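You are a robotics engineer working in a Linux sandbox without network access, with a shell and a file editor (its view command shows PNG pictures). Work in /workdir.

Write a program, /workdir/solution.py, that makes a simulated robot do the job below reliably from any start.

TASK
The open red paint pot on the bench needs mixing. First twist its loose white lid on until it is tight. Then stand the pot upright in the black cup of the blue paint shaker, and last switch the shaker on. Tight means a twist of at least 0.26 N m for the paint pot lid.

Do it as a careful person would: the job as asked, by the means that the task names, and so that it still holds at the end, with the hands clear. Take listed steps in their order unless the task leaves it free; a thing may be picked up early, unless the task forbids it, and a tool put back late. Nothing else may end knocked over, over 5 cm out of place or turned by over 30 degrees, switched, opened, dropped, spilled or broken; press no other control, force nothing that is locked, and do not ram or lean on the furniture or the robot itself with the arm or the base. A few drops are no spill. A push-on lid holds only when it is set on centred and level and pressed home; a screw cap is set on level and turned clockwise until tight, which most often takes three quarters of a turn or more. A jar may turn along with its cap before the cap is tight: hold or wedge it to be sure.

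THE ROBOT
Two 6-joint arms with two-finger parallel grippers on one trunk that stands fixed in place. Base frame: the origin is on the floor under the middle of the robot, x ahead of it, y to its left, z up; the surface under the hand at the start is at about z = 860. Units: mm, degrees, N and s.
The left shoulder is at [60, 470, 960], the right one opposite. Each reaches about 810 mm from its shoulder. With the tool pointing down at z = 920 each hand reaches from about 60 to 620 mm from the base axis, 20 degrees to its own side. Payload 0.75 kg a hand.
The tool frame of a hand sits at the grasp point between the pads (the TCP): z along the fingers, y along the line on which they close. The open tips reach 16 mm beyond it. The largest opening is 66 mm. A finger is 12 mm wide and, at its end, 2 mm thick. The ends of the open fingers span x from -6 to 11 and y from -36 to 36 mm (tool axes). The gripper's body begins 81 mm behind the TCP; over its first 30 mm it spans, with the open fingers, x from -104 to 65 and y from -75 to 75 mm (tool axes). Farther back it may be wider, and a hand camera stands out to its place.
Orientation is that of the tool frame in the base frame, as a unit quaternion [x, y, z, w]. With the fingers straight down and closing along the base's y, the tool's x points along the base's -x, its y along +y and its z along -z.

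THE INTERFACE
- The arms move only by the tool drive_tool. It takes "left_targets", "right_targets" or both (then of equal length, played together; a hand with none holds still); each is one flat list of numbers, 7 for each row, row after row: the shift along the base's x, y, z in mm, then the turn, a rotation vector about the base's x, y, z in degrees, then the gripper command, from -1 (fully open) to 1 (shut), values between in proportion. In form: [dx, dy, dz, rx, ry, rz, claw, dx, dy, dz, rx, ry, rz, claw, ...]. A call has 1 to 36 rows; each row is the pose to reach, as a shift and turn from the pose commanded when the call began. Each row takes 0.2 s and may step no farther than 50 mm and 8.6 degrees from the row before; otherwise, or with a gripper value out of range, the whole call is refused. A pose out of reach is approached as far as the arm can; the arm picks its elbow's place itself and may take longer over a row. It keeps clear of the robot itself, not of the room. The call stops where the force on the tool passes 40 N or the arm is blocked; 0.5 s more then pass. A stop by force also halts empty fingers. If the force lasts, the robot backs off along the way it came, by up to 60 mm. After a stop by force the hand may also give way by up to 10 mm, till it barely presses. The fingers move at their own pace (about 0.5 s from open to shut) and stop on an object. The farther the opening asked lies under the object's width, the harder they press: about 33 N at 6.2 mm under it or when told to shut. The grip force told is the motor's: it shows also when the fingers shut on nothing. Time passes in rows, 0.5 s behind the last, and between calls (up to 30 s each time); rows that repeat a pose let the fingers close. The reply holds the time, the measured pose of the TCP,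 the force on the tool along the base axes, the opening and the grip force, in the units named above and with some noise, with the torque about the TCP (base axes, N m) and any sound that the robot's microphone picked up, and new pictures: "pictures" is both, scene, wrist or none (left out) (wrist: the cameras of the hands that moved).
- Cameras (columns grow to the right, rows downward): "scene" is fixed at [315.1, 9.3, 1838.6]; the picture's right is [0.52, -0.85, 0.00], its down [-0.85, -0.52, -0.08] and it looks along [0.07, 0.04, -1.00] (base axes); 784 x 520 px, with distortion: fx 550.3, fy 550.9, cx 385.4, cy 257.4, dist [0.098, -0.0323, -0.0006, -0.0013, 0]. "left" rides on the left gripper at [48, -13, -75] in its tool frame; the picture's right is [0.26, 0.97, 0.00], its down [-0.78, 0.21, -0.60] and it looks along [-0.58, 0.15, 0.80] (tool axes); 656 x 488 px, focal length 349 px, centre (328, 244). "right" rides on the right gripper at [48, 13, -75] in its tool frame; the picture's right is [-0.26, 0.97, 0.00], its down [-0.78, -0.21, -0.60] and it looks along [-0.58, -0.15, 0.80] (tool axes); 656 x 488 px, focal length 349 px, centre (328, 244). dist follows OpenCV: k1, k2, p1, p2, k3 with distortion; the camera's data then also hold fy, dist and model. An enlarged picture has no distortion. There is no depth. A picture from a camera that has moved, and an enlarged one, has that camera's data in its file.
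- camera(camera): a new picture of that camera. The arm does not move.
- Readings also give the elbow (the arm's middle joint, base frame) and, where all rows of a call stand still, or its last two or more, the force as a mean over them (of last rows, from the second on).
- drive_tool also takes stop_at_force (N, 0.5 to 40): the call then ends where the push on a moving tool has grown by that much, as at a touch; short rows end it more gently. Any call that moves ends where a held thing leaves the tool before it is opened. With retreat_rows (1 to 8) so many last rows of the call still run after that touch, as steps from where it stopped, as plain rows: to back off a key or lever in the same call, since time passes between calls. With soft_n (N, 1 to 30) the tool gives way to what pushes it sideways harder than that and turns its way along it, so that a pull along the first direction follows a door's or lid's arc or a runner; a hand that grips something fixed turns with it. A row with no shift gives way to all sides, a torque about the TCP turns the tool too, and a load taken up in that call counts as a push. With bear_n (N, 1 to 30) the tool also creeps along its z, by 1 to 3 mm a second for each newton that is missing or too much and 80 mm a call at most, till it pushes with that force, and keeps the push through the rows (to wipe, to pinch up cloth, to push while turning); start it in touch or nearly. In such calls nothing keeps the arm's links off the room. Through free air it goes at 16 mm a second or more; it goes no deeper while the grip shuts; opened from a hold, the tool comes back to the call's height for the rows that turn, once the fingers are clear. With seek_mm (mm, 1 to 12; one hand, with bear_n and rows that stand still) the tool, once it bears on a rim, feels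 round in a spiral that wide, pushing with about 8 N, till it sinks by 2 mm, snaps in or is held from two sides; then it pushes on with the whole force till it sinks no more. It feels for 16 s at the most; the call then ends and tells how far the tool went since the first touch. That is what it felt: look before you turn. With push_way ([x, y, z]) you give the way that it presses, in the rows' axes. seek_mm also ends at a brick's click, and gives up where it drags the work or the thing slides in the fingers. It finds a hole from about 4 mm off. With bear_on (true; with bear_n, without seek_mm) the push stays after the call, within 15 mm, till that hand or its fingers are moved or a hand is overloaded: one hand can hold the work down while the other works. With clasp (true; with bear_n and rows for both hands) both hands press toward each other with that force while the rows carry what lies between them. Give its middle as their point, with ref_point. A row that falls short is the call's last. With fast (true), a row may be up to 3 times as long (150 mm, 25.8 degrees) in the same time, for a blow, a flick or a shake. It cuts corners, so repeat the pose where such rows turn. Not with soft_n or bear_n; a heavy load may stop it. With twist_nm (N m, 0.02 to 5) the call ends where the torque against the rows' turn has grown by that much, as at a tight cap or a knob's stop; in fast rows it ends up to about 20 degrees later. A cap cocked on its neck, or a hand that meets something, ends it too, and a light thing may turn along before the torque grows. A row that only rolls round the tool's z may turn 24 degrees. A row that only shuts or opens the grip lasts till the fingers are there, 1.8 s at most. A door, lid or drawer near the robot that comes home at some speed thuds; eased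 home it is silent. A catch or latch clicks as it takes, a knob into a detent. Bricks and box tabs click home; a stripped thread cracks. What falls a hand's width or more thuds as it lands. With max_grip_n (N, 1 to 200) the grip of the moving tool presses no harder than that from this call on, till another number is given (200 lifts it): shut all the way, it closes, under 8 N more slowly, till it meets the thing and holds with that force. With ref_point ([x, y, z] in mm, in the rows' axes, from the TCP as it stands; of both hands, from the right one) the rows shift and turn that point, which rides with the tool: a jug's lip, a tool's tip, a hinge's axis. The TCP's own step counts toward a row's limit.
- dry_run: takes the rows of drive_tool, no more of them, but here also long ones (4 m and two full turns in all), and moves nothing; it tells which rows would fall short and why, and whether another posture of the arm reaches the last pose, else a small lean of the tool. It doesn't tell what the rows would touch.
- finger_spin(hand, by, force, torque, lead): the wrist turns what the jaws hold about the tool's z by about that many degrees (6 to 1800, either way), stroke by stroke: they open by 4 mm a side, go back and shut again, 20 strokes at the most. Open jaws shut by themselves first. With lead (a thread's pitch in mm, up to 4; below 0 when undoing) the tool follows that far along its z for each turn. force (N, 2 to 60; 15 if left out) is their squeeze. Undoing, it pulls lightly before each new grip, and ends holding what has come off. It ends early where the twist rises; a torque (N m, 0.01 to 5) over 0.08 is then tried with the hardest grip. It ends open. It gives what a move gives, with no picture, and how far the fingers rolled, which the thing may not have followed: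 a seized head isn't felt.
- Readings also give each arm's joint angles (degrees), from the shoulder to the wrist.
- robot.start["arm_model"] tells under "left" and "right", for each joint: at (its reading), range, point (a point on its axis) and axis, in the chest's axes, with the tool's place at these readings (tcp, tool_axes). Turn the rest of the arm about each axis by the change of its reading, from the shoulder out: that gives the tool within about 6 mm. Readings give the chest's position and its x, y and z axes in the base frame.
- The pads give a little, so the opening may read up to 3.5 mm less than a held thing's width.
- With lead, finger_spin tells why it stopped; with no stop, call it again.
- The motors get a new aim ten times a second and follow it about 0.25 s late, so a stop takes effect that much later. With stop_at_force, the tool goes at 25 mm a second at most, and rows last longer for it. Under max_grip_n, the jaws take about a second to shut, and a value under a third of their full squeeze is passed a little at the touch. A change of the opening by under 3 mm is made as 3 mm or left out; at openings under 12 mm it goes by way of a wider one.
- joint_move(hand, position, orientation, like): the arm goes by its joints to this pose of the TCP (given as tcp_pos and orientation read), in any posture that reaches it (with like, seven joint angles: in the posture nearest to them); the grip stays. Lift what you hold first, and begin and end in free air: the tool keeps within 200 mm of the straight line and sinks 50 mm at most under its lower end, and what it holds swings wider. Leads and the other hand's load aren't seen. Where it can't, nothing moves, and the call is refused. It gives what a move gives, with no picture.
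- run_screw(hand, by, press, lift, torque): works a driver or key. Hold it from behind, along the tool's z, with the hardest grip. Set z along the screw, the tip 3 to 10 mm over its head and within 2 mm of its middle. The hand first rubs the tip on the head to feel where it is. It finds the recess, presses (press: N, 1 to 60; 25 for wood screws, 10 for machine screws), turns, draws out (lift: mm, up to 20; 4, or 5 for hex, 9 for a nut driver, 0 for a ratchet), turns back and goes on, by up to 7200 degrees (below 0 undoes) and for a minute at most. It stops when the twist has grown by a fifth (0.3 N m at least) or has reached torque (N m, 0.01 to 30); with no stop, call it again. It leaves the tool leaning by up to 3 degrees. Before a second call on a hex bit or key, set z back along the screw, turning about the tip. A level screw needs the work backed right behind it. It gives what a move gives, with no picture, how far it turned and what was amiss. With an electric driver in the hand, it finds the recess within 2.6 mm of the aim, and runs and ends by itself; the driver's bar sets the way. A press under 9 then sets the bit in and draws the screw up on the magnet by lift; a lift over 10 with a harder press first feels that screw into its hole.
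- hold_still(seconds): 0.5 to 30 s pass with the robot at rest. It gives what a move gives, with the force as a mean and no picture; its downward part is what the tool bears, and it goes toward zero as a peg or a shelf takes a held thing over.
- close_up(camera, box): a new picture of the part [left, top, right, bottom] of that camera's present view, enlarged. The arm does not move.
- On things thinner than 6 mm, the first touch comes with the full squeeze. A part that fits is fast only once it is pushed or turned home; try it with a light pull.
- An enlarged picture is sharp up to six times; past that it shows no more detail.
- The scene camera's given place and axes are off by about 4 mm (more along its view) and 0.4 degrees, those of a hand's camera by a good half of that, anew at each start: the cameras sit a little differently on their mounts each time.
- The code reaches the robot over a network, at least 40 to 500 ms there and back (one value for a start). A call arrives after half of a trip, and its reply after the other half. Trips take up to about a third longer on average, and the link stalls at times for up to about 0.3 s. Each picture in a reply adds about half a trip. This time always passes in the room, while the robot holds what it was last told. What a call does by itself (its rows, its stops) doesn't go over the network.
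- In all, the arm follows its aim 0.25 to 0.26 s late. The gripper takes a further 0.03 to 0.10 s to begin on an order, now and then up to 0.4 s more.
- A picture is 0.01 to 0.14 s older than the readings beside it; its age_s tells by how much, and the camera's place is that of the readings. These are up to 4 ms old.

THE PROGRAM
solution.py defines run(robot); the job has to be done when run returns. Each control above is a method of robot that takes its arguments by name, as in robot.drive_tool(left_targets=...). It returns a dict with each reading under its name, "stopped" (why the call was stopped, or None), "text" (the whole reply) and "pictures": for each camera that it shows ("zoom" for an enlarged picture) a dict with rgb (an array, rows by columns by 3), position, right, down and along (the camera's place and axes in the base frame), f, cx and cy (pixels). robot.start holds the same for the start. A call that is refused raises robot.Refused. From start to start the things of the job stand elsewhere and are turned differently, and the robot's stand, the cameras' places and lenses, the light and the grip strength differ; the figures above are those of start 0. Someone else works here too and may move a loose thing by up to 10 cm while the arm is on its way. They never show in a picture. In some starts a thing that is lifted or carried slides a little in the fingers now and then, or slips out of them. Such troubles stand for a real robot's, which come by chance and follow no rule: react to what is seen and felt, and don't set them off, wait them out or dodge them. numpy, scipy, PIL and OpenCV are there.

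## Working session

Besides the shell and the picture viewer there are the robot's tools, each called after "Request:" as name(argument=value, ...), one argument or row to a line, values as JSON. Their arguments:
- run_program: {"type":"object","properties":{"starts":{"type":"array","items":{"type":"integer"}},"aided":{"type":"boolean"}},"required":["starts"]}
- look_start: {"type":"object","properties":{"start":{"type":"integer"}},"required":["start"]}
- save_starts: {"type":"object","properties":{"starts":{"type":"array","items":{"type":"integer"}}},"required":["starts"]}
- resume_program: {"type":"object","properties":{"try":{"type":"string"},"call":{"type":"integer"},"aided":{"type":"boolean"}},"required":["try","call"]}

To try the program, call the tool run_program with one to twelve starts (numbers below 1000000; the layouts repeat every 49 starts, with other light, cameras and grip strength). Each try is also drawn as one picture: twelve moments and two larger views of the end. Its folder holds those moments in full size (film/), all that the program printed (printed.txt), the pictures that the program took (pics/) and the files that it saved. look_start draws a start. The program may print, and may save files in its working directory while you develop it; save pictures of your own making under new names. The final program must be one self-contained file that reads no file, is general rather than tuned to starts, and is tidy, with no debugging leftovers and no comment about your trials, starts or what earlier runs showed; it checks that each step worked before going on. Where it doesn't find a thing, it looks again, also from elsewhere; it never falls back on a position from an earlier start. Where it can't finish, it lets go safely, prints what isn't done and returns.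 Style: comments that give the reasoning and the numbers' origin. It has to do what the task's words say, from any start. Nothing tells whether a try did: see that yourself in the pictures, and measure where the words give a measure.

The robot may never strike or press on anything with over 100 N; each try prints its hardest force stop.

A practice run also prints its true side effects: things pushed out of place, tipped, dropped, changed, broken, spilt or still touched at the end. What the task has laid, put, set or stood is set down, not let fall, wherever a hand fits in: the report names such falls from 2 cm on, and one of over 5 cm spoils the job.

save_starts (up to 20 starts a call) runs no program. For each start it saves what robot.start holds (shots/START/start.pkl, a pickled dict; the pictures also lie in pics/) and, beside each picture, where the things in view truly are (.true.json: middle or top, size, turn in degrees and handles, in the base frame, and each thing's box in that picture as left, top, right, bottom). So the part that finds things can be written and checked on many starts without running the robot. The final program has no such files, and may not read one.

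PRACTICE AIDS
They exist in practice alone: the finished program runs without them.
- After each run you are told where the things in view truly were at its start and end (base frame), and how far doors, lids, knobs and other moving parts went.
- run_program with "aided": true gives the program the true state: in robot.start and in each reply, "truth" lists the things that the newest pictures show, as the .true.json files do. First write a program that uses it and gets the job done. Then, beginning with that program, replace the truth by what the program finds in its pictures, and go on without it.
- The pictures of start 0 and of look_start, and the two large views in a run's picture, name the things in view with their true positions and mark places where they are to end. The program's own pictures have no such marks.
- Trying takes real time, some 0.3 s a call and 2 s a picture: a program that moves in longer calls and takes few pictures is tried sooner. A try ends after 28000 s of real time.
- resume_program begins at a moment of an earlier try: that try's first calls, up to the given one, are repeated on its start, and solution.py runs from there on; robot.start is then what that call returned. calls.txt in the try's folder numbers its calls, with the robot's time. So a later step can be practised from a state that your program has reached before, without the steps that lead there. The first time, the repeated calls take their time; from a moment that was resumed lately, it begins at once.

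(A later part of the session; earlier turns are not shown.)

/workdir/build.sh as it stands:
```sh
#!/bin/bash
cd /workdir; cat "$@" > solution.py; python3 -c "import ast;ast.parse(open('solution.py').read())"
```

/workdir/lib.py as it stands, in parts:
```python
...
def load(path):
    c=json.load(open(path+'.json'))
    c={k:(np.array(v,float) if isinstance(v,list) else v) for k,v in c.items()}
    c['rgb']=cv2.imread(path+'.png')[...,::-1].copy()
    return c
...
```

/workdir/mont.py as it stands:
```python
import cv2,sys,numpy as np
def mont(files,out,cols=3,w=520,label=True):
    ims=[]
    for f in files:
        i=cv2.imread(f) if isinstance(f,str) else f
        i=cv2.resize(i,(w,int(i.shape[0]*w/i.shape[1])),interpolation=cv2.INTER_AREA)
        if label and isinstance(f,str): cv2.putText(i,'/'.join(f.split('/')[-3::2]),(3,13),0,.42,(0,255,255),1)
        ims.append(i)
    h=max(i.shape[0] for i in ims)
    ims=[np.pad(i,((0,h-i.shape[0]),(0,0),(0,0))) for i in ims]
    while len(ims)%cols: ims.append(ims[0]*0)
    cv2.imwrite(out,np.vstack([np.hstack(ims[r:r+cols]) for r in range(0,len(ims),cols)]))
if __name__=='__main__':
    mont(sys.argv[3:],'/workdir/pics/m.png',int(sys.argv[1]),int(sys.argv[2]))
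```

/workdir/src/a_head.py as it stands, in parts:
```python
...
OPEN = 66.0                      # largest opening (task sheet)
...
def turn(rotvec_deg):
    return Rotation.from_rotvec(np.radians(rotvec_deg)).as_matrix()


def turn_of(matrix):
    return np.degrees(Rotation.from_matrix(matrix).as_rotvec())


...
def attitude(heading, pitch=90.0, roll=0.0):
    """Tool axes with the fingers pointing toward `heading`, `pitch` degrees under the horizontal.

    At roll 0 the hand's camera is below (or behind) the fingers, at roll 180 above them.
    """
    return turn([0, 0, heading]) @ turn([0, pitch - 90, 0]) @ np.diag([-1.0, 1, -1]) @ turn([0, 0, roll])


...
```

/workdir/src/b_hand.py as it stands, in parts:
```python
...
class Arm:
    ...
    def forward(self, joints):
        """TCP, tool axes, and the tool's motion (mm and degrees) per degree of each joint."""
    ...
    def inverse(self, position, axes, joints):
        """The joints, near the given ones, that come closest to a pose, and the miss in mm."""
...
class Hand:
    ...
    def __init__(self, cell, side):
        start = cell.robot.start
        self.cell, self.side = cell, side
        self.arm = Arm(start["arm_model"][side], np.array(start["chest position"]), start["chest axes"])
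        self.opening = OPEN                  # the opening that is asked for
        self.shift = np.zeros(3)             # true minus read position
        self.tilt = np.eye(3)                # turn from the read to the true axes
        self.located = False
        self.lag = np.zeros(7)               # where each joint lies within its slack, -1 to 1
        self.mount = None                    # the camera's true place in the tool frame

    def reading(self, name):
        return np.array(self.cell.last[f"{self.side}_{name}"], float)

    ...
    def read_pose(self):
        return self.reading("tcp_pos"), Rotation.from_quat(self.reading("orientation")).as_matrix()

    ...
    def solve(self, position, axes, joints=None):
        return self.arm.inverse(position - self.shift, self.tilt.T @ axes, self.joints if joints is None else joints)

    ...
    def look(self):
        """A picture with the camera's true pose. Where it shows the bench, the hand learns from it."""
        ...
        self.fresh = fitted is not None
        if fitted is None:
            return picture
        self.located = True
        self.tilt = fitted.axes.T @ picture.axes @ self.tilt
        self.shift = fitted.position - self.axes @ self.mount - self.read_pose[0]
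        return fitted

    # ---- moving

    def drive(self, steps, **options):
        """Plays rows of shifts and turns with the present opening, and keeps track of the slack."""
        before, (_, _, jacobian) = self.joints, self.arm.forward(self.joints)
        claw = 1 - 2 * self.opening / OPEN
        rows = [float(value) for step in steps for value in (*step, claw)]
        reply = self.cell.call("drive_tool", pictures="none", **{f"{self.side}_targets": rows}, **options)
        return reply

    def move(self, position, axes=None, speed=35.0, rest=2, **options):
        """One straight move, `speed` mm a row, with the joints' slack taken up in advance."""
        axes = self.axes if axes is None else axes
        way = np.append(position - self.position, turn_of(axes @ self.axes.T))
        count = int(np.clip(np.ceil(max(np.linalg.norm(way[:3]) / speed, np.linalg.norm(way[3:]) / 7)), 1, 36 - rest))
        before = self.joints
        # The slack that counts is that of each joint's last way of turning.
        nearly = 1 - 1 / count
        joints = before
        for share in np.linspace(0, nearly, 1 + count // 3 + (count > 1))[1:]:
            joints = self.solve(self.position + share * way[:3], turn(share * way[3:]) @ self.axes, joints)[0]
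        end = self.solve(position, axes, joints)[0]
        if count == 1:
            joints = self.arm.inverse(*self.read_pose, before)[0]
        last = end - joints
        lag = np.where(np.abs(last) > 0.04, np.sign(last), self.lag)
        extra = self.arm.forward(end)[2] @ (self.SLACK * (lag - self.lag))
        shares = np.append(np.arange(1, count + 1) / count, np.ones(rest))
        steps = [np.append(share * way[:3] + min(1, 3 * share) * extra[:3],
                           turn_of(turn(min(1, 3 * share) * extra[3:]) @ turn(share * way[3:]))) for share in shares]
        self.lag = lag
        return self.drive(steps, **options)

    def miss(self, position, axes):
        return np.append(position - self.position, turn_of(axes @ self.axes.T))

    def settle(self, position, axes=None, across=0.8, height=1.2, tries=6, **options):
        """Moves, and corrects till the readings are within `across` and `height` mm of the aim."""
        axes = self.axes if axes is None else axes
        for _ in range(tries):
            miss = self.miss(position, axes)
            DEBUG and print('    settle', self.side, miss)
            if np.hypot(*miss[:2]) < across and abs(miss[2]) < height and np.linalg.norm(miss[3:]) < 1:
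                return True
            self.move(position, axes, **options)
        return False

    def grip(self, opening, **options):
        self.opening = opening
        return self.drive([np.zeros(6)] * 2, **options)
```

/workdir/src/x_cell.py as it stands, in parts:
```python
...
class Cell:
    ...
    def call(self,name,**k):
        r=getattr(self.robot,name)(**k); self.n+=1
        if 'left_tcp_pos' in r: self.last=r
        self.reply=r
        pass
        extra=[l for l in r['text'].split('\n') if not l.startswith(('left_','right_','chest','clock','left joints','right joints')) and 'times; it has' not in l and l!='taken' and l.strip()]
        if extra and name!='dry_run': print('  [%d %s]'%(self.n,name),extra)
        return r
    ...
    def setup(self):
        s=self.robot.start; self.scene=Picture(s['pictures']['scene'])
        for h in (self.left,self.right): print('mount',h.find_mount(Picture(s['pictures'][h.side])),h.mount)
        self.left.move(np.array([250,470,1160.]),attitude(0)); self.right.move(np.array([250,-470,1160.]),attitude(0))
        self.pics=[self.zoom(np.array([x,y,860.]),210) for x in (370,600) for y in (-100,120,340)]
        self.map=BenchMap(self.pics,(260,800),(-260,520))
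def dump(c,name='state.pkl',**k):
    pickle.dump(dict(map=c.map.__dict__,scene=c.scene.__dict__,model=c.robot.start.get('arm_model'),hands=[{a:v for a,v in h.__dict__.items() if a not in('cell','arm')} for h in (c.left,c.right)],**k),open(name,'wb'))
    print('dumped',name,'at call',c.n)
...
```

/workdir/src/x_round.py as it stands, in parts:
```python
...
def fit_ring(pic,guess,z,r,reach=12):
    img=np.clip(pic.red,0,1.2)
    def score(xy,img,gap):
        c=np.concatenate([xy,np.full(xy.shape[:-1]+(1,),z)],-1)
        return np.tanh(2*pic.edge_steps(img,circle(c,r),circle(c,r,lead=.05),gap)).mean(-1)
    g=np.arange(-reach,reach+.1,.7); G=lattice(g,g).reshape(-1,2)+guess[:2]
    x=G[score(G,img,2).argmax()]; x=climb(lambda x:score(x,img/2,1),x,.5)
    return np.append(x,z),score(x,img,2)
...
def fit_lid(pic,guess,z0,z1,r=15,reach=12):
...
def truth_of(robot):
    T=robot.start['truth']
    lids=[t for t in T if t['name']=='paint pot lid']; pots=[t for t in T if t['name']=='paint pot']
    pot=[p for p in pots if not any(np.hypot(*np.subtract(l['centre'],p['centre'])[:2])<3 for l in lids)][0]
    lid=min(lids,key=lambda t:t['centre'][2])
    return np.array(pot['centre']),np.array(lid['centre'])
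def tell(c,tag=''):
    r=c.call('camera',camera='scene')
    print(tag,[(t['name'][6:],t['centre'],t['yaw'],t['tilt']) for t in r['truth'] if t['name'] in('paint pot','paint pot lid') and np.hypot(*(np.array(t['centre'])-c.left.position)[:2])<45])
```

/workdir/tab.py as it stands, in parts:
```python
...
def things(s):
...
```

View /workdir/pics/m.png

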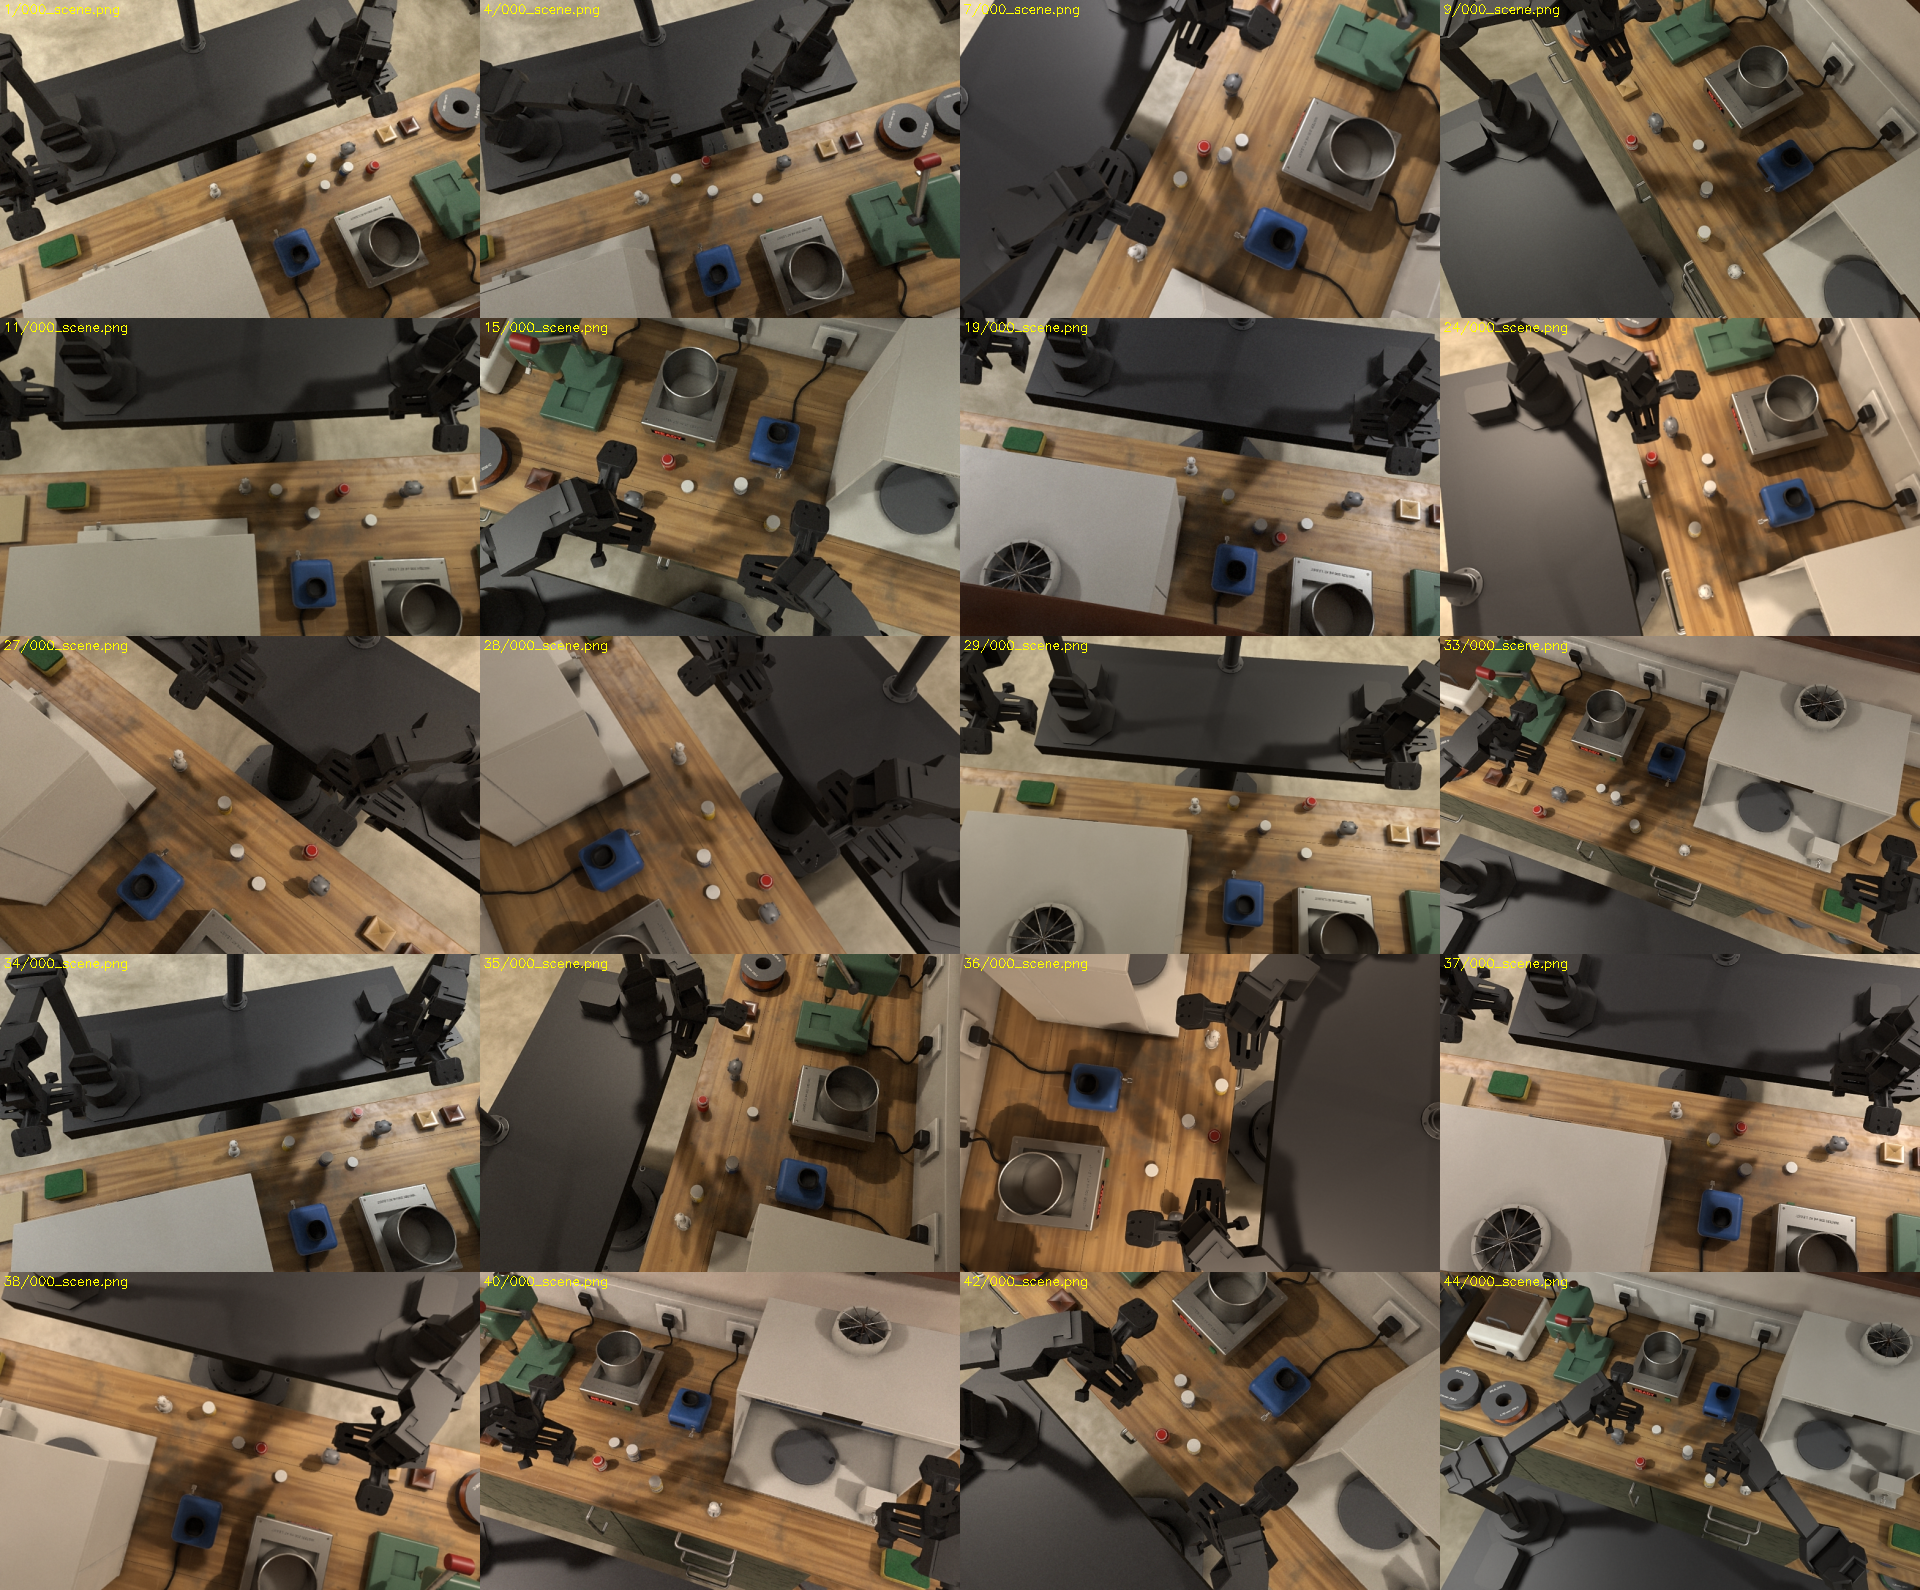

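```bash
cd /workdir; python3 -c "
from tab import *
for s in (0,1,4,9,44):
    print(s)
    for t in things(s): print('   ',{k:v for k,v in t.items() if k!='box'})
" | cut -c1-260; python3 -c "
import pickle,numpy as np
for s in range(60):
    d=pickle.load(open(f'/workdir/shots/{s}/start.pkl','rb')); print(s,d['left_orientation'],d['right_orientation'])
" | awk 'NR%4==1'
```

```text
0
    {'name': 'paint pot', 'centre': [321.0, 74.0, 882.0], 'size': [32.0, 32.0, 44.0], 'yaw': -69.0, 'tilt': 0, 'foot_top_z': [860.0, 904.0], 'seen': 'slr'}
    {'name': 'paint shaker cup seat', 'top': [608.0, 30.0, 930.0], 'size': [38.0, 38.0], 'yaw': -90.0, 'seen': ''}
    {'name': 'paint shaker mode switch', 'centre': [530.0, 2.0, 887.0], 'moves': 'turns', 'axis': [0.0, 1.0, 0.0], 'pivot': [545.0, 2.0, 893.0], 'now': -0.0, 'shut_open': [0.0, 40.0], 'seen': 'sr'}
    {'name': 'paint pot lid', 'centre': [332.0, -10.0, 903.0], 'size': [30.0, 30.0, 13.0], 'yaw': -60.0, 'tilt': 0, 'foot_top_z': [896.0, 909.0], 'seen': 'slr'}
    {'name': 'unpainted cat figure', 'centre': [350.0, -120.0, 892.0], 'size': [34.0, 34.0, 64.0], 'yaw': -80.0, 'tilt': 0, 'foot_top_z': [860.0, 924.0], 'seen': 'r'}
    {'name': 'paint pot', 'centre': [332.0, -10.0, 882.0], 'size': [32.0, 32.0, 44.0], 'yaw': -60.0, 'tilt': 0, 'foot_top_z': [860.0, 904.0], 'seen': 'slr'}
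    {'name': 'unpainted owl figure', 'centre': [380.0, 300.0, 894.0], 'size': [40.0, 34.0, 69.0], 'yaw': -90.0, 'tilt': 0, 'foot_top_z': [860.0, 929.0], 'seen': 'sl'}
    {'name': 'paint pot lid', 'centre': [397.0, 80.0, 903.0], 'size': [30.0, 30.0, 13.0], 'yaw': -85.0, 'tilt': 0, 'foot_top_z': [896.0, 909.0], 'seen': 'sl'}
    {'name': 'paint pot', 'centre': [397.0, 80.0, 882.0], 'size': [32.0, 32.0, 44.0], 'yaw': -85.0, 'tilt': 0, 'foot_top_z': [860.0, 904.0], 'seen': 'slr'}
    {'name': 'paint pot lid', 'centre': [450.0, 200.0, 866.0], 'size': [30.0, 30.0, 13.0], 'yaw': 180.0, 'tilt': 0, 'foot_top_z': [860.0, 873.0], 'seen': 'sl'}
    {'name': 'ultrasonic cleaner start key', 'centre': [546.0, 195.0, 902.0], 'moves': 'slides', 'axis': [1.0, 0.0, 0.0], 'now': -0.0, 'shut_open': [0.0, 3.0], 'seen': 'sl'}
    {'name': 'plinth', 'centre': [370.0, 450.0, 871.0], 'size': [50.0, 50.0, 22.0], 'yaw': -90.0, 'tilt': 0, 'foot_top_z': [860.0, 882.0], 'seen': 'sl'}
    {'name': 'paint shaker cup', 'centre': [608.0, 30.0, 933.0], 'moves': 'slides', 'axis': [0.0, 0.0, -1.0], 'now': -0.0, 'shut_open': [0.0, 4.0], 'seen': 'slr'}
    {'name': 'paint shaker', 'centre': [600.0, 30.0, 890.0], 'size': [100.0, 110.0, 60.0], 'yaw': -90.0, 'tilt': 0, 'foot_top_z': [860.0, 920.0], 'seen': 'slr'}
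    {'name': 'cleaner tank', 'centre': [665.0, 250.0, 955.0], 'size': [124.0, 121.0, 100.0], 'yaw': -180.0, 'tilt': 0, 'foot_top_z': [905.0, 1005.0], 'seen': 'slr'}
    {'name': 'ultrasonic cleaner', 'centre': [650.0, 250.0, 895.0], 'size': [180.0, 200.0, 70.0], 'yaw': -90.0, 'tilt': 0, 'foot_top_z': [860.0, 930.0], 'seen': 'slr'}
1
    {'name': 'paint pot', 'centre': [453.0, 355.0, 882.0], 'size': [32.0, 32.0, 44.0], 'yaw': 159.0, 'tilt': 0, 'foot_top_z': [860.0, 904.0], 'seen': 'sl'}
    {'name': 'paint shaker cup seat', 'top': [608.0, 30.0, 930.0], 'size': [38.0, 38.0], 'yaw': -90.0, 'seen': ''}
    {'name': 'paint shaker mode switch', 'centre': [530.0, 2.0, 887.0], 'moves': 'turns', 'axis': [0.0, 1.0, 0.0], 'pivot': [545.0, 2.0, 893.0], 'now': -0.0, 'shut_open': [0.0, 40.0], 'seen': 's'}
    {'name': 'unpainted owl figure', 'centre': [380.0, 300.0, 894.0], 'size': [40.0, 34.0, 69.0], 'yaw': -90.0, 'tilt': 0, 'foot_top_z': [860.0, 929.0], 'seen': 'sl'}
    {'name': 'paint pot lid', 'centre': [365.0, 186.0, 903.0], 'size': [30.0, 30.0, 13.0], 'yaw': -60.0, 'tilt': 0, 'foot_top_z': [896.0, 909.0], 'seen': 'sl'}
    {'name': 'paint pot lid', 'centre': [430.0, 276.0, 903.0], 'size': [30.0, 30.0, 13.0], 'yaw': -85.0, 'tilt': 0, 'foot_top_z': [896.0, 909.0], 'seen': 'sl'}
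    {'name': 'paint pot', 'centre': [365.0, 186.0, 882.0], 'size': [32.0, 32.0, 44.0], 'yaw': -60.0, 'tilt': 0, 'foot_top_z': [860.0, 904.0], 'seen': 'sl'}
    {'name': 'paint pot', 'centre': [430.0, 276.0, 882.0], 'size': [32.0, 32.0, 44.0], 'yaw': -85.0, 'tilt': 0, 'foot_top_z': [860.0, 904.0], 'seen': 'sl'}
    {'name': 'paint pot lid', 'centre': [450.0, 200.0, 866.0], 'size': [30.0, 30.0, 13.0], 'yaw': 180.0, 'tilt': 0, 'foot_top_z': [860.0, 873.0], 'seen': 'sl'}
    {'name': 'spray booth fan switch', 'centre': [435.0, -495.0, 896.0], 'moves': 'turns', 'axis': [0.0, 1.0, 0.0], 'pivot': [450.0, -495.0, 902.0], 'now': -0.0, 'shut_open': [0.0, 40.0], 'seen': 'sr'}
    {'name': 'plinth', 'centre': [370.0, 450.0, 871.0], 'size': [50.0, 50.0, 22.0], 'yaw': -90.0, 'tilt': 0, 'foot_top_z': [860.0, 882.0], 'seen': 'sl'}
    {'name': 'sponge', 'centre': [350.0, -580.0, 876.0], 'corners': [[320.0, -625.0, 889.0], [380.0, -625.0, 863.0], [380.0, -535.0, 863.0], [320.0, -535.0, 863.0]], 'top_z': 892.0, 'seen': 'sr'}
    {'name': 'bench drill feed lever', 'centre': [551.0, 464.0, 1182.0], 'handles': [[524.0, 464.0, 1215.0]], 'moves': 'turns', 'axis': [0.0, -1.0, 0.0], 'pivot': [620.0, 464.0, 1100.0], 'now': -0.0, 'shut_open': [0.0, 60.0], 'seen': 's'}
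    {'name': 'ultrasonic cleaner start key', 'centre': [546.0, 195.0, 902.0], 'moves': 'slides', 'axis': [1.0, 0.0, 0.0], 'now': -0.0, 'shut_open': [0.0, 3.0], 'seen': 'sl'}
    {'name': 'bench drill power switch', 'centre': [535.0, 520.0, 1094.0], 'moves': 'turns', 'axis': [0.0, 1.0, 0.0], 'pivot': [550.0, 520.0, 1100.0], 'now': -0.0, 'shut_open': [0.0, 40.0], 'seen': 's'}
    {'name': 'plinth', 'centre': [370.0, 530.0, 871.0], 'size': [50.0, 50.0, 22.0], 'yaw': -90.0, 'tilt': 0, 'foot_top_z': [860.0, 882.0], 'seen': 'sl'}
4
    {'name': 'paint pot', 'centre': [303.0, 39.0, 882.0], 'size': [32.0, 32.0, 44.0], 'yaw': -25.0, 'tilt': 0, 'foot_top_z': [860.0, 904.0], 'seen': 'sr'}
    {'name': 'paint shaker cup seat', 'top': [608.0, -20.0, 930.0], 'size': [38.0, 38.0], 'yaw': -90.0, 'seen': ''}
    {'name': 'paint shaker mode switch', 'centre': [530.0, -48.0, 887.0], 'moves': 'turns', 'axis': [0.0, 1.0, 0.0], 'pivot': [545.0, -48.0, 893.0], 'now': -0.0, 'shut_open': [0.0, 40.0], 'seen': 'sr'}
    {'name': 'paint pot lid', 'centre': [331.0, -60.0, 903.0], 'size': [30.0, 30.0, 13.0], 'yaw': -60.0, 'tilt': 0, 'foot_top_z': [896.0, 909.0], 'seen': 'sr'}
    {'name': 'unpainted owl figure', 'centre': [380.0, 250.0, 894.0], 'size': [40.0, 34.0, 69.0], 'yaw': -90.0, 'tilt': 0, 'foot_top_z': [860.0, 929.0], 'seen': 'sl'}
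    {'name': 'paint pot', 'centre': [331.0, -60.0, 882.0], 'size': [32.0, 32.0, 44.0], 'yaw': -60.0, 'tilt': 0, 'foot_top_z': [860.0, 904.0], 'seen': 'sr'}
    {'name': 'unpainted cat figure', 'centre': [350.0, -170.0, 892.0], 'size': [34.0, 34.0, 64.0], 'yaw': -80.0, 'tilt': 0, 'foot_top_z': [860.0, 924.0], 'seen': 'sr'}
    {'name': 'paint pot lid', 'centre': [396.0, 30.0, 903.0], 'size': [30.0, 30.0, 13.0], 'yaw': -85.0, 'tilt': 0, 'foot_top_z': [896.0, 909.0], 'seen': 'slr'}
    {'name': 'paint pot lid', 'centre': [450.0, 150.0, 866.0], 'size': [30.0, 30.0, 13.0], 'yaw': 180.0, 'tilt': 0, 'foot_top_z': [860.0, 873.0], 'seen': 'slr'}
    {'name': 'paint pot', 'centre': [396.0, 30.0, 882.0], 'size': [32.0, 32.0, 44.0], 'yaw': -85.0, 'tilt': 0, 'foot_top_z': [860.0, 904.0], 'seen': 'slr'}
    {'name': 'ultrasonic cleaner start key', 'centre': [546.0, 145.0, 902.0], 'moves': 'slides', 'axis': [1.0, 0.0, 0.0], 'now': -0.0, 'shut_open': [0.0, 3.0], 'seen': 'sl'}
    {'name': 'plinth', 'centre': [370.0, 400.0, 871.0], 'size': [50.0, 50.0, 22.0], 'yaw': -90.0, 'tilt': 0, 'foot_top_z': [860.0, 882.0], 'seen': 'sl'}
    {'name': 'bench drill feed lever', 'centre': [551.0, 414.0, 1182.0], 'handles': [[524.0, 414.0, 1215.0]], 'moves': 'turns', 'axis': [0.0, -1.0, 0.0], 'pivot': [620.0, 414.0, 1100.0], 'now': -0.0, 'shut_open': [0.0, 60.0], 'seen': 's'}
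    {'name': 'bench drill power switch', 'centre': [535.0, 470.0, 1094.0], 'moves': 'turns', 'axis': [0.0, 1.0, 0.0], 'pivot': [550.0, 470.0, 1100.0], 'now': -0.0, 'shut_open': [0.0, 40.0], 'seen': 'sl'}
    {'name': 'paint shaker cup', 'centre': [608.0, -20.0, 933.0], 'moves': 'slides', 'axis': [0.0, 0.0, -1.0], 'now': -0.0, 'shut_open': [0.0, 4.0], 'seen': 'sr'}
    {'name': 'cleaner tank', 'centre': [665.0, 200.0, 955.0], 'size': [124.0, 121.0, 100.0], 'yaw': -180.0, 'tilt': 0, 'foot_top_z': [905.0, 1005.0], 'seen': 'slr'}
9
    {'name': 'paint pot', 'centre': [300.0, 243.0, 882.0], 'size': [32.0, 32.0, 44.0], 'yaw': -34.0, 'tilt': 0, 'foot_top_z': [860.0, 904.0], 'seen': 'sl'}
    {'name': 'paint shaker cup seat', 'top': [608.0, -20.0, 930.0], 'size': [38.0, 38.0], 'yaw': -90.0, 'seen': ''}
    {'name': 'paint shaker mode switch', 'centre': [530.0, -48.0, 887.0], 'moves': 'turns', 'axis': [0.0, 1.0, 0.0], 'pivot': [545.0, -48.0, 893.0], 'now': -0.0, 'shut_open': [0.0, 40.0], 'seen': 's'}
    {'name': 'bench drill feed lever', 'centre': [551.0, 414.0, 1182.0], 'handles': [[524.0, 414.0, 1215.0]], 'moves': 'turns', 'axis': [0.0, -1.0, 0.0], 'pivot': [620.0, 414.0, 1100.0], 'now': -0.0, 'shut_open': [0.0, 60.0], 'seen': 'l'}
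    {'name': 'unpainted owl figure', 'centre': [380.0, 250.0, 894.0], 'size': [40.0, 34.0, 69.0], 'yaw': -90.0, 'tilt': 0, 'foot_top_z': [860.0, 929.0], 'seen': 'sl'}
    {'name': 'spray booth fan switch', 'centre': [435.0, -545.0, 896.0], 'moves': 'turns', 'axis': [0.0, 1.0, 0.0], 'pivot': [450.0, -545.0, 902.0], 'now': -0.0, 'shut_open': [0.0, 40.0], 'seen': 'r'}
    {'name': 'sponge', 'centre': [350.0, -630.0, 876.0], 'corners': [[320.0, -675.0, 889.0], [380.0, -675.0, 863.0], [380.0, -585.0, 863.0], [320.0, -585.0, 863.0]], 'top_z': 892.0, 'seen': 'r'}
    {'name': 'plinth', 'centre': [370.0, 400.0, 871.0], 'size': [50.0, 50.0, 22.0], 'yaw': -90.0, 'tilt': 0, 'foot_top_z': [860.0, 882.0], 'seen': 'sl'}
    {'name': 'paint pot lid', 'centre': [450.0, 150.0, 866.0], 'size': [30.0, 30.0, 13.0], 'yaw': 180.0, 'tilt': 0, 'foot_top_z': [860.0, 873.0], 'seen': 'sl'}
    {'name': 'bench drill quill', 'centre': [580.0, 470.0, 1027.0], 'moves': 'slides', 'axis': [0.0, 0.0, -1.0], 'now': 0.0, 'shut_open': [0.0, 56.0], 'seen': 'sl'}
    {'name': 'plinth', 'centre': [370.0, 480.0, 871.0], 'size': [50.0, 50.0, 22.0], 'yaw': -90.0, 'tilt': 0, 'foot_top_z': [860.0, 882.0], 'seen': 'sl'}
    {'name': 'paint pot lid', 'centre': [397.0, 30.0, 903.0], 'size': [30.0, 30.0, 13.0], 'yaw': -85.0, 'tilt': 0, 'foot_top_z': [896.0, 909.0], 'seen': 'sl'}
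    {'name': 'bench drill chuck', 'centre': [580.0, 470.0, 992.0], 'moves': 'turns', 'axis': [0.0, 0.0, -1.0], 'pivot': [580.0, 470.0, 960.0], 'now': -0.0, 'shut_open': [0.0, 360.0], 'seen': 'sl'}
    {'name': 'ultrasonic cleaner start key', 'centre': [546.0, 145.0, 902.0], 'moves': 'slides', 'axis': [1.0, 0.0, 0.0], 'now': -0.0, 'shut_open': [0.0, 3.0], 'seen': 'sl'}
    {'name': 'bench drill bit', 'centre': [580.0, 470.0, 962.0], 'moves': 'slides', 'axis': [0.0, 0.0, 1.0], 'now': -0.0, 'shut_open': [0.0, 14.0], 'seen': 'l'}
    {'name': 'spray booth turntable', 'centre': [560.0, -361.0, 880.0], 'handles': [[560.0, -427.0, 898.0]], 'moves': 'turns', 'axis': [0.0, 0.0, 1.0], 'pivot': [560.0, -360.0, 860.0], 'now': 0.0, 'shut_open': [0.0, 360.0], 'seen': 'sr'}
44
    {'name': 'paint pot', 'centre': [323.0, 206.0, 882.0], 'size': [32.0, 32.0, 44.0], 'yaw': -126.0, 'tilt': 0, 'foot_top_z': [860.0, 904.0], 'seen': 'sl'}
    {'name': 'paint shaker cup seat', 'top': [608.0, 30.0, 930.0], 'size': [38.0, 38.0], 'yaw': -90.0, 'seen': ''}
    {'name': 'paint shaker mode switch', 'centre': [530.0, 2.0, 887.0], 'moves': 'turns', 'axis': [0.0, 1.0, 0.0], 'pivot': [545.0, 2.0, 893.0], 'now': -0.0, 'shut_open': [0.0, 40.0], 'seen': 'sr'}
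    {'name': 'paint pot lid', 'centre': [335.0, -10.0, 903.0], 'size': [30.0, 30.0, 13.0], 'yaw': -60.0, 'tilt': 0, 'foot_top_z': [896.0, 909.0], 'seen': 'sr'}
    {'name': 'unpainted owl figure', 'centre': [380.0, 300.0, 894.0], 'size': [40.0, 34.0, 69.0], 'yaw': -90.0, 'tilt': 0, 'foot_top_z': [860.0, 929.0], 'seen': 'sl'}
    {'name': 'unpainted cat figure', 'centre': [350.0, -120.0, 892.0], 'size': [34.0, 34.0, 64.0], 'yaw': -80.0, 'tilt': 0, 'foot_top_z': [860.0, 924.0], 'seen': 'sr'}
    {'name': 'paint pot', 'centre': [335.0, -10.0, 882.0], 'size': [32.0, 32.0, 44.0], 'yaw': -60.0, 'tilt': 0, 'foot_top_z': [860.0, 904.0], 'seen': 'sr'}
    {'name': 'paint pot lid', 'centre': [400.0, 80.0, 903.0], 'size': [30.0, 30.0, 13.0], 'yaw': -85.0, 'tilt': 0, 'foot_top_z': [896.0, 909.0], 'seen': 'sl'}
    {'name': 'paint pot lid', 'centre': [450.0, 200.0, 866.0], 'size': [30.0, 30.0, 13.0], 'yaw': 180.0, 'tilt': 0, 'foot_top_z': [860.0, 873.0], 'seen': 'sl'}
    {'name': 'paint pot', 'centre': [400.0, 80.0, 882.0], 'size': [32.0, 32.0, 44.0], 'yaw': -85.0, 'tilt': 0, 'foot_top_z': [860.0, 904.0], 'seen': 'sl'}
    {'name': 'ultrasonic cleaner start key', 'centre': [546.0, 195.0, 902.0], 'moves': 'slides', 'axis': [1.0, 0.0, 0.0], 'now': -0.0, 'shut_open': [0.0, 3.0], 'seen': 'slr'}
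    {'name': 'bench drill feed lever', 'centre': [551.0, 464.0, 1182.0], 'handles': [[524.0, 464.0, 1215.0]], 'moves': 'turns', 'axis': [0.0, -1.0, 0.0], 'pivot': [620.0, 464.0, 1100.0], 'now': -0.0, 'shut_open': [0.0, 60.0], 'seen': 's'}
    {'name': 'plinth', 'centre': [370.0, 450.0, 871.0], 'size': [50.0, 50.0, 22.0], 'yaw': -90.0, 'tilt': 0, 'foot_top_z': [860.0, 882.0], 'seen': 'sl'}
    {'name': 'bench drill power switch', 'centre': [535.0, 520.0, 1094.0], 'moves': 'turns', 'axis': [0.0, 1.0, 0.0], 'pivot': [550.0, 520.0, 1100.0], 'now': -0.0, 'shut_open': [0.0, 40.0], 'seen': 's'}
    {'name': 'plinth', 'centre': [370.0, 530.0, 871.0], 'size': [50.0, 50.0, 22.0], 'yaw': -90.0, 'tilt': 0, 'foot_top_z': [860.0, 882.0], 'seen': 'l'}
    {'name': 'bench drill quill', 'centre': [580.0, 520.0, 1027.0], 'moves': 'slides', 'axis': [0.0, 0.0, -1.0], 'now': 0.0, 'shut_open': [0.0, 56.0], 'seen': 's'}
0 [0.001, 1.0, 0.004, -0.003] [-0.002, 1.0, -0.005, -0.003]
4 [0.001, 1.0, 0.003, -0.003] [0.0, 1.0, -0.005, -0.003]
8 [0.001, 1.0, 0.004, -0.004] [0.0, 1.0, -0.005, -0.003]
12 [0.001, 1.0, 0.003, -0.003] [-0.001, 1.0, -0.005, -0.004]
16 [0.0, 1.0, 0.004, -0.003] [-0.001, 1.0, -0.006, -0.003]
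20 [0.001, 1.0, 0.003, -0.003] [-0.001, 1.0, -0.006, -0.004]
24 [0.001, 1.0, 0.005, -0.004] [-0.001, 1.0, 0.0, -0.003]
28 [0.002, 1.0, 0.002, -0.004] [0.0, 1.0, -0.006, -0.004]
32 [0.001, 1.0, 0.003, -0.003] [-0.001, 1.0, -0.006, -0.003]
36 [0.001, 1.0, 0.003, -0.004] [0.0, 1.0, -0.005, -0.003]
40 [0.0, 1.0, 0.004, -0.003] [0.002, 1.0, 0.0, -0.004]
44 [0.001, 1.0, 0.004, -0.003] [-0.001, 1.0, -0.006, -0.003]
48 [0.001, 1.0, 0.004, -0.003] [-0.001, 1.0, -0.005, -0.003]
52 [0.0, 1.0, 0.002, -0.004] [-0.002, 1.0, -0.001, -0.003]
56 [0.001, 1.0, 0.004, -0.004] [0.0, 1.0, -0.006, -0.004]
```

```bash
cd /workdir; ls runs/011_start0/pics runs/012_start0/pics | grep -v json | tr '\n' ' '; python3 mont.py 3 640 runs/010_start0/pics/{011,015,023,034,036,039,044,046,062}_left.png
```

```text
runs/011_start0/pics: 048_scene.png 051_left.png 059_scene.png 061_scene.png 063_scene.png 065_scene.png 067_scene.png 069_scene.png 071_scene.png 073_scene.png 075_scene.png 077_scene.png 078_left.png  runs/012_start0/pics: 082_left.png 086_scene.png 090_left.png 098_scene.png 100_scene.png 102_scene.png 104_scene.png 106_scene.png 108_scene.png 110_scene.png 112_scene.png 114_scene.png 116_scene.png 
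```

View /workdir/pics/m.png

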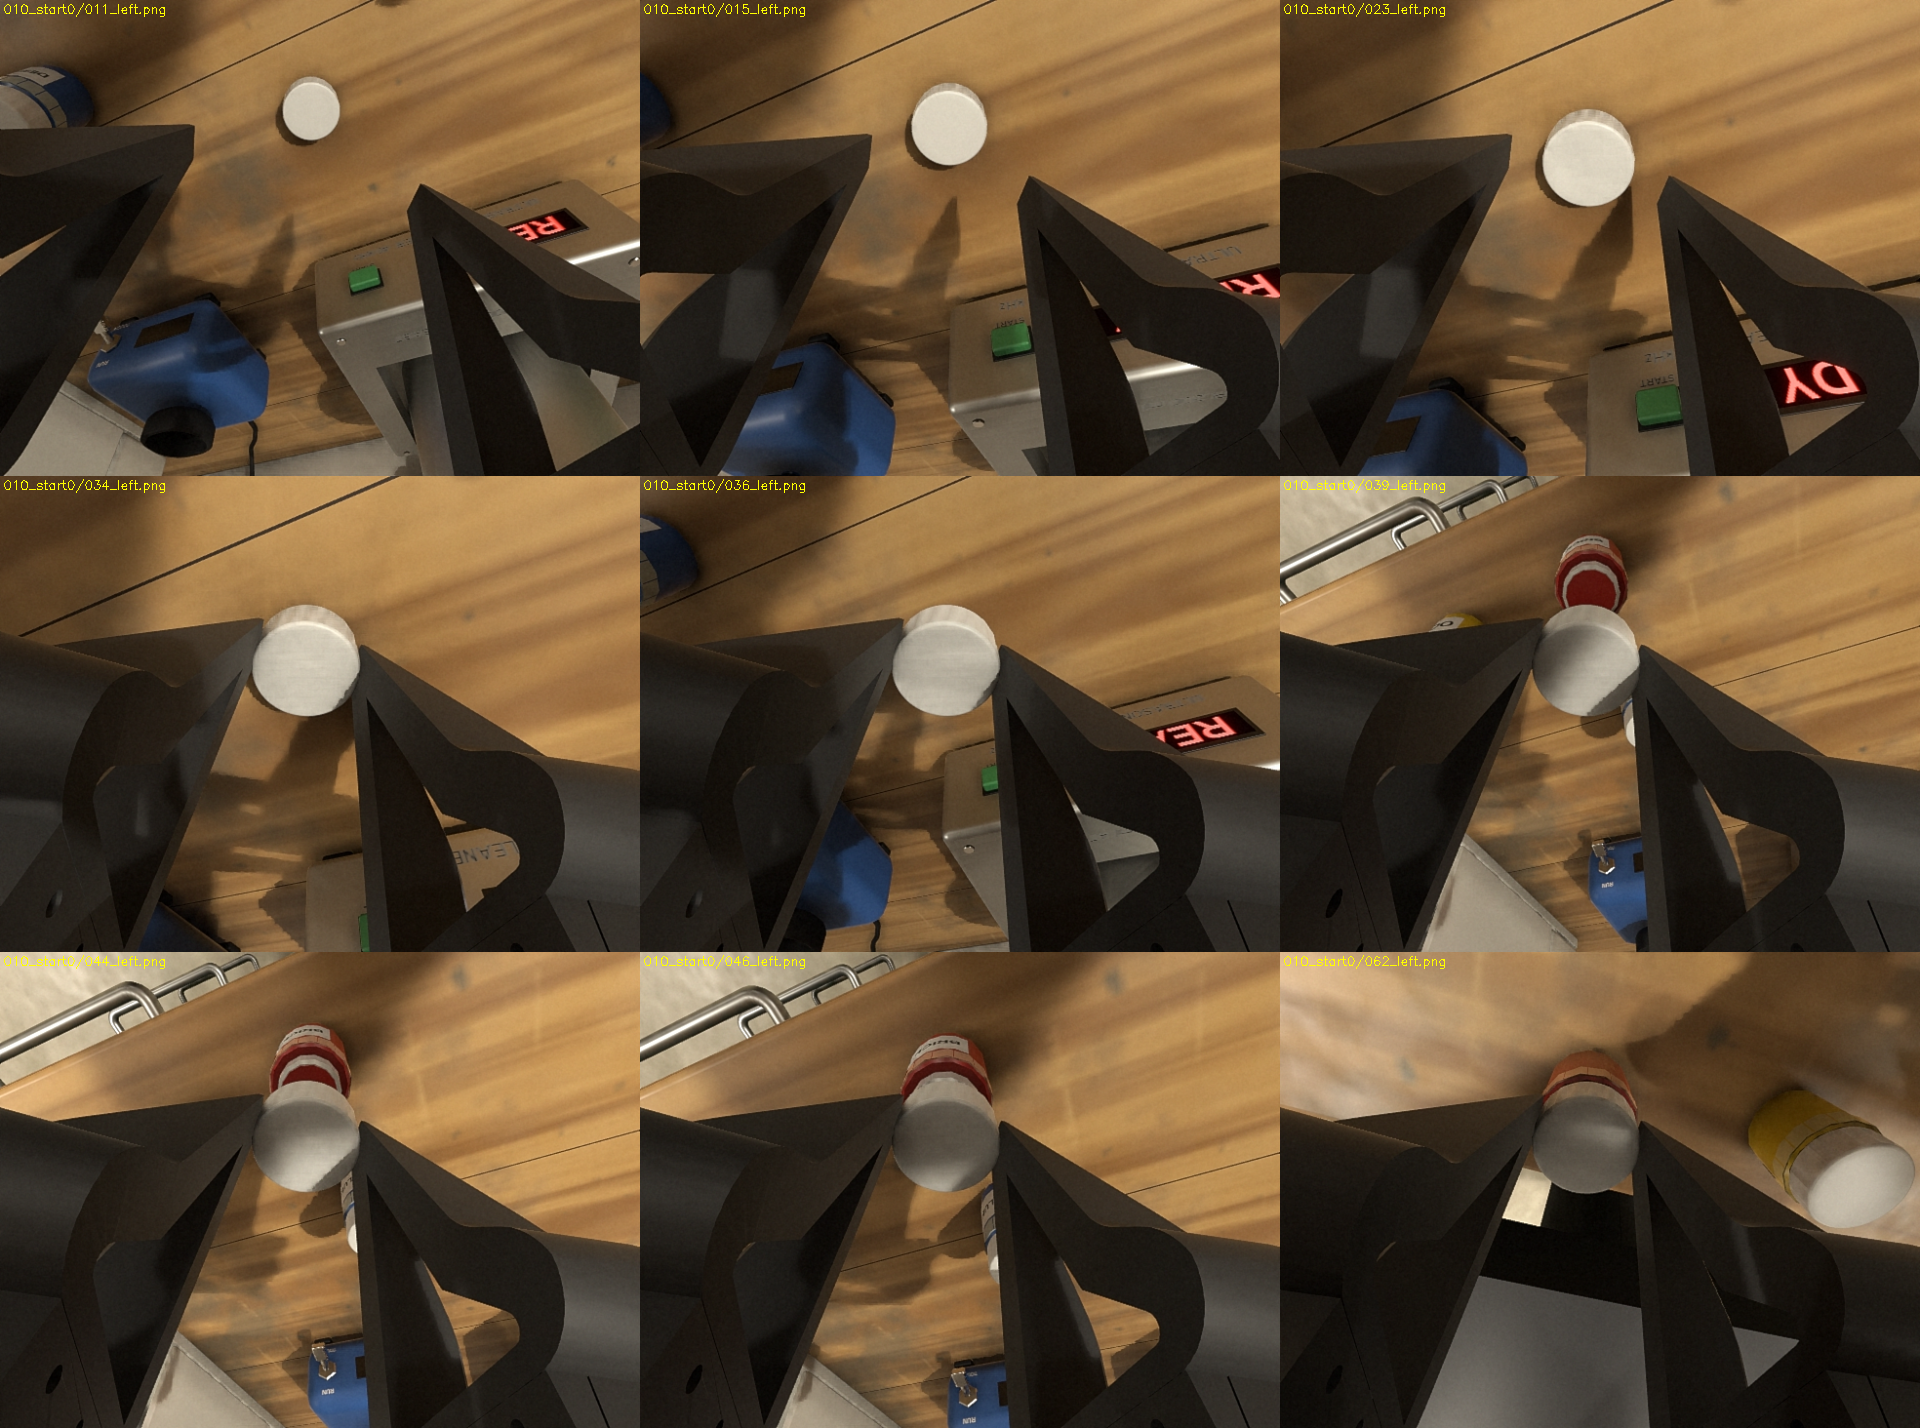

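```bash
cd /workdir; python3 - <<'EOF'
s=open('src/b_hand.py').read()
a=s.index("    # ---- moving")
s=s[:a]+'''    # ---- moving

    def drive(self, steps, **options):
        """Plays rows of shifts and turns with the present opening; returns why they stopped."""
        claw = 1 - 2 * self.opening / OPEN
        rows = [float(value) for step in steps for value in (*step, claw)]
        stopped = self.cell.call("drive_tool", pictures="none", **{f"{self.side}_targets": rows}, **options)["stopped"]
        self.aim = self.read_pose[1] if stopped else turn(steps[-1][3:]) @ self.aim
        return stopped

    def move(self, position, axes=None, speed=35.0, rest=2, **options):
        """One straight move, `speed` mm a row, with the joints' slack taken up in advance."""
        axes = self.axes if axes is None else axes
        way = self.miss(position, axes)
        count = int(np.clip(np.ceil(max(np.linalg.norm(way[:3]) / speed, np.linalg.norm(way[3:]) / 7)), 1, 36 - rest))
        # The slack that counts is that of each joint's last way of turning.
        joints = self.arm.inverse(*self.read_pose, self.joints)[0]
        for share in np.linspace(0, 1 - 1 / count, 1 + count // 3 + (count > 1))[1:]:
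            joints = self.solve(self.position + share * way[:3], turn(share * way[3:]) @ self.axes, joints)[0]
        end = self.solve(position, axes, joints)[0]
        lag = np.where(np.abs(end - joints) > 0.04, np.sign(end - joints), self.lag)
        extra = self.arm.forward(end)[2] @ (self.SLACK * (lag - self.lag))
        self.lag = lag
        # The tool sags from its command about the base's axes, whichever way it is turned.
        sag = self.aim @ self.read_pose[1].T
        swing = sag @ self.tilt.T @ way[3:]
        shares = np.append(np.arange(1, count + 1) / count, np.ones(rest))
        return self.drive([np.append(share * way[:3] + min(1, 3 * share) * extra[:3],
                                     turn_of(turn(min(1, 3 * share) * extra[3:]) @ turn(share * swing)))
                           for share in shares], **options)

    def roll(self, angle, step=20.0, rest=1, **options):
        """Turns the last joint alone, clockwise as seen from the wrist; at most half a turn."""
        count = int(np.ceil(abs(angle) / step))
        shares = np.append(np.arange(1, count + 1) / count, np.ones(rest))
        return self.drive([np.append(np.zeros(3), share * angle * self.aim[:, 2]) for share in shares], **options)

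    def miss(self, position, axes):
        return np.append(position - self.position, turn_of(axes @ self.axes.T))

    def settle(self, position, axes=None, across=0.8, height=1.2, tries=6, **options):
        """Moves, and corrects till the readings are within `across` and `height` mm of the aim."""
        axes = self.axes if axes is None else axes
        for _ in range(tries):
            miss = self.miss(position, axes)
            if np.hypot(*miss[:2]) < across and abs(miss[2]) < height and np.linalg.norm(miss[3:]) < 1:
                return True
            self.move(position, axes, **options)
        return False

    def grip(self, opening, **options):
        self.opening = opening
        return self.drive([np.zeros(6)] * 2, **options)
'''
s=s.replace("""        self.mount = None ""","""        # The commanded axes. A hand that reads within its sag of upright was told to be upright.
        self.aim = self.read_pose[1]
        if np.linalg.norm(turn_of(self.aim @ attitude(0).T)) < 2:
            self.aim = attitude(0)
        self.mount = None """)
open('src/b_hand.py','w').write(s)
EOF
cat > src/x_exp.py <<'EOF'
def held_lid(L,pic):
    # crude: lid in tool frame
    img=-np.clip(pic.warm/pic.wood_warmth,0,1.1)
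    return None
def run(robot):
    c=Cell(robot); L,R=c.left,c.right
    pot,lid=truth_of(robot)
    c.setup()
    def st(t): print(t,'pos',L.position,'tilt',turn_of(L.axes@attitude(0).T)[:2], 'z',L.axes[:,2].round(3).tolist(),'J',L.joints,'F',L.reading('contact_force'),'T',L.reading('wrist_torque').round(2).tolist(),'w',L.width); tell(c,'     ')
    D=attitude(-60)
    L.opening=46
    L.move(lid+[0,0,110],D); L.look(); L.move(lid+[0,0,60],D); p=L.look()
    g,sc=fit_lid(p,lid,860,873); print('lid',g,sc,lid)
    L.settle(np.r_[g[:2],900],D); p=L.look(); g,sc=fit_lid(p,g,860,873); print('lid',g,sc)
    L.settle(np.r_[g[:2],879],D,speed=8); L.grip(0); st('grip')
    off=L.axes.T@(np.r_[g[:2],866.5]-L.position); print('off',off)
    L.move(L.position+[0,0,90]); 
    H=-15-L.solve(pot+[0,0,60],attitude(0))[0][0]; D=attitude(H); print('H',H)
    L.move(np.r_[pot[:2],965]+D[:,0]*-12,D); p=L.look(); L.settle(np.r_[pot[:2],965]+D[:,0]*-12,D); p=L.look(); m,sc=fit_ring(p,pot,904,10.2); print('pot',m,sc,pot,L.fresh)
    aim=np.r_[m[:2],906]-D@off
    L.settle(aim+[0,0,14],D,speed=15); L.look(); L.settle(aim+[0,0,14],D,across=.5); st('hover')
    print(c.call('dry_run',left_targets=[0,0,-5,0,0,0,1])['text'])
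    L.move(aim+[0,0,-4],D,speed=4); st('down')
    dump(c,'s1.pkl',pot=m,off=off)
    for i in range(4):
        L.roll(38,step=12); st('turn')
    L.move(L.position+[0,0,25],speed=6); st('lift'); L.look()
    L.move(L.position+[0,0,50]); st('lift'); L.look()
    dump(c,'s2.pkl',pot=m,off=off)
EOF
./build.sh src/a_head.py src/b_hand.py src/x_cell.py src/x_round.py src/x_exp.py
```

```text
(no output)
```

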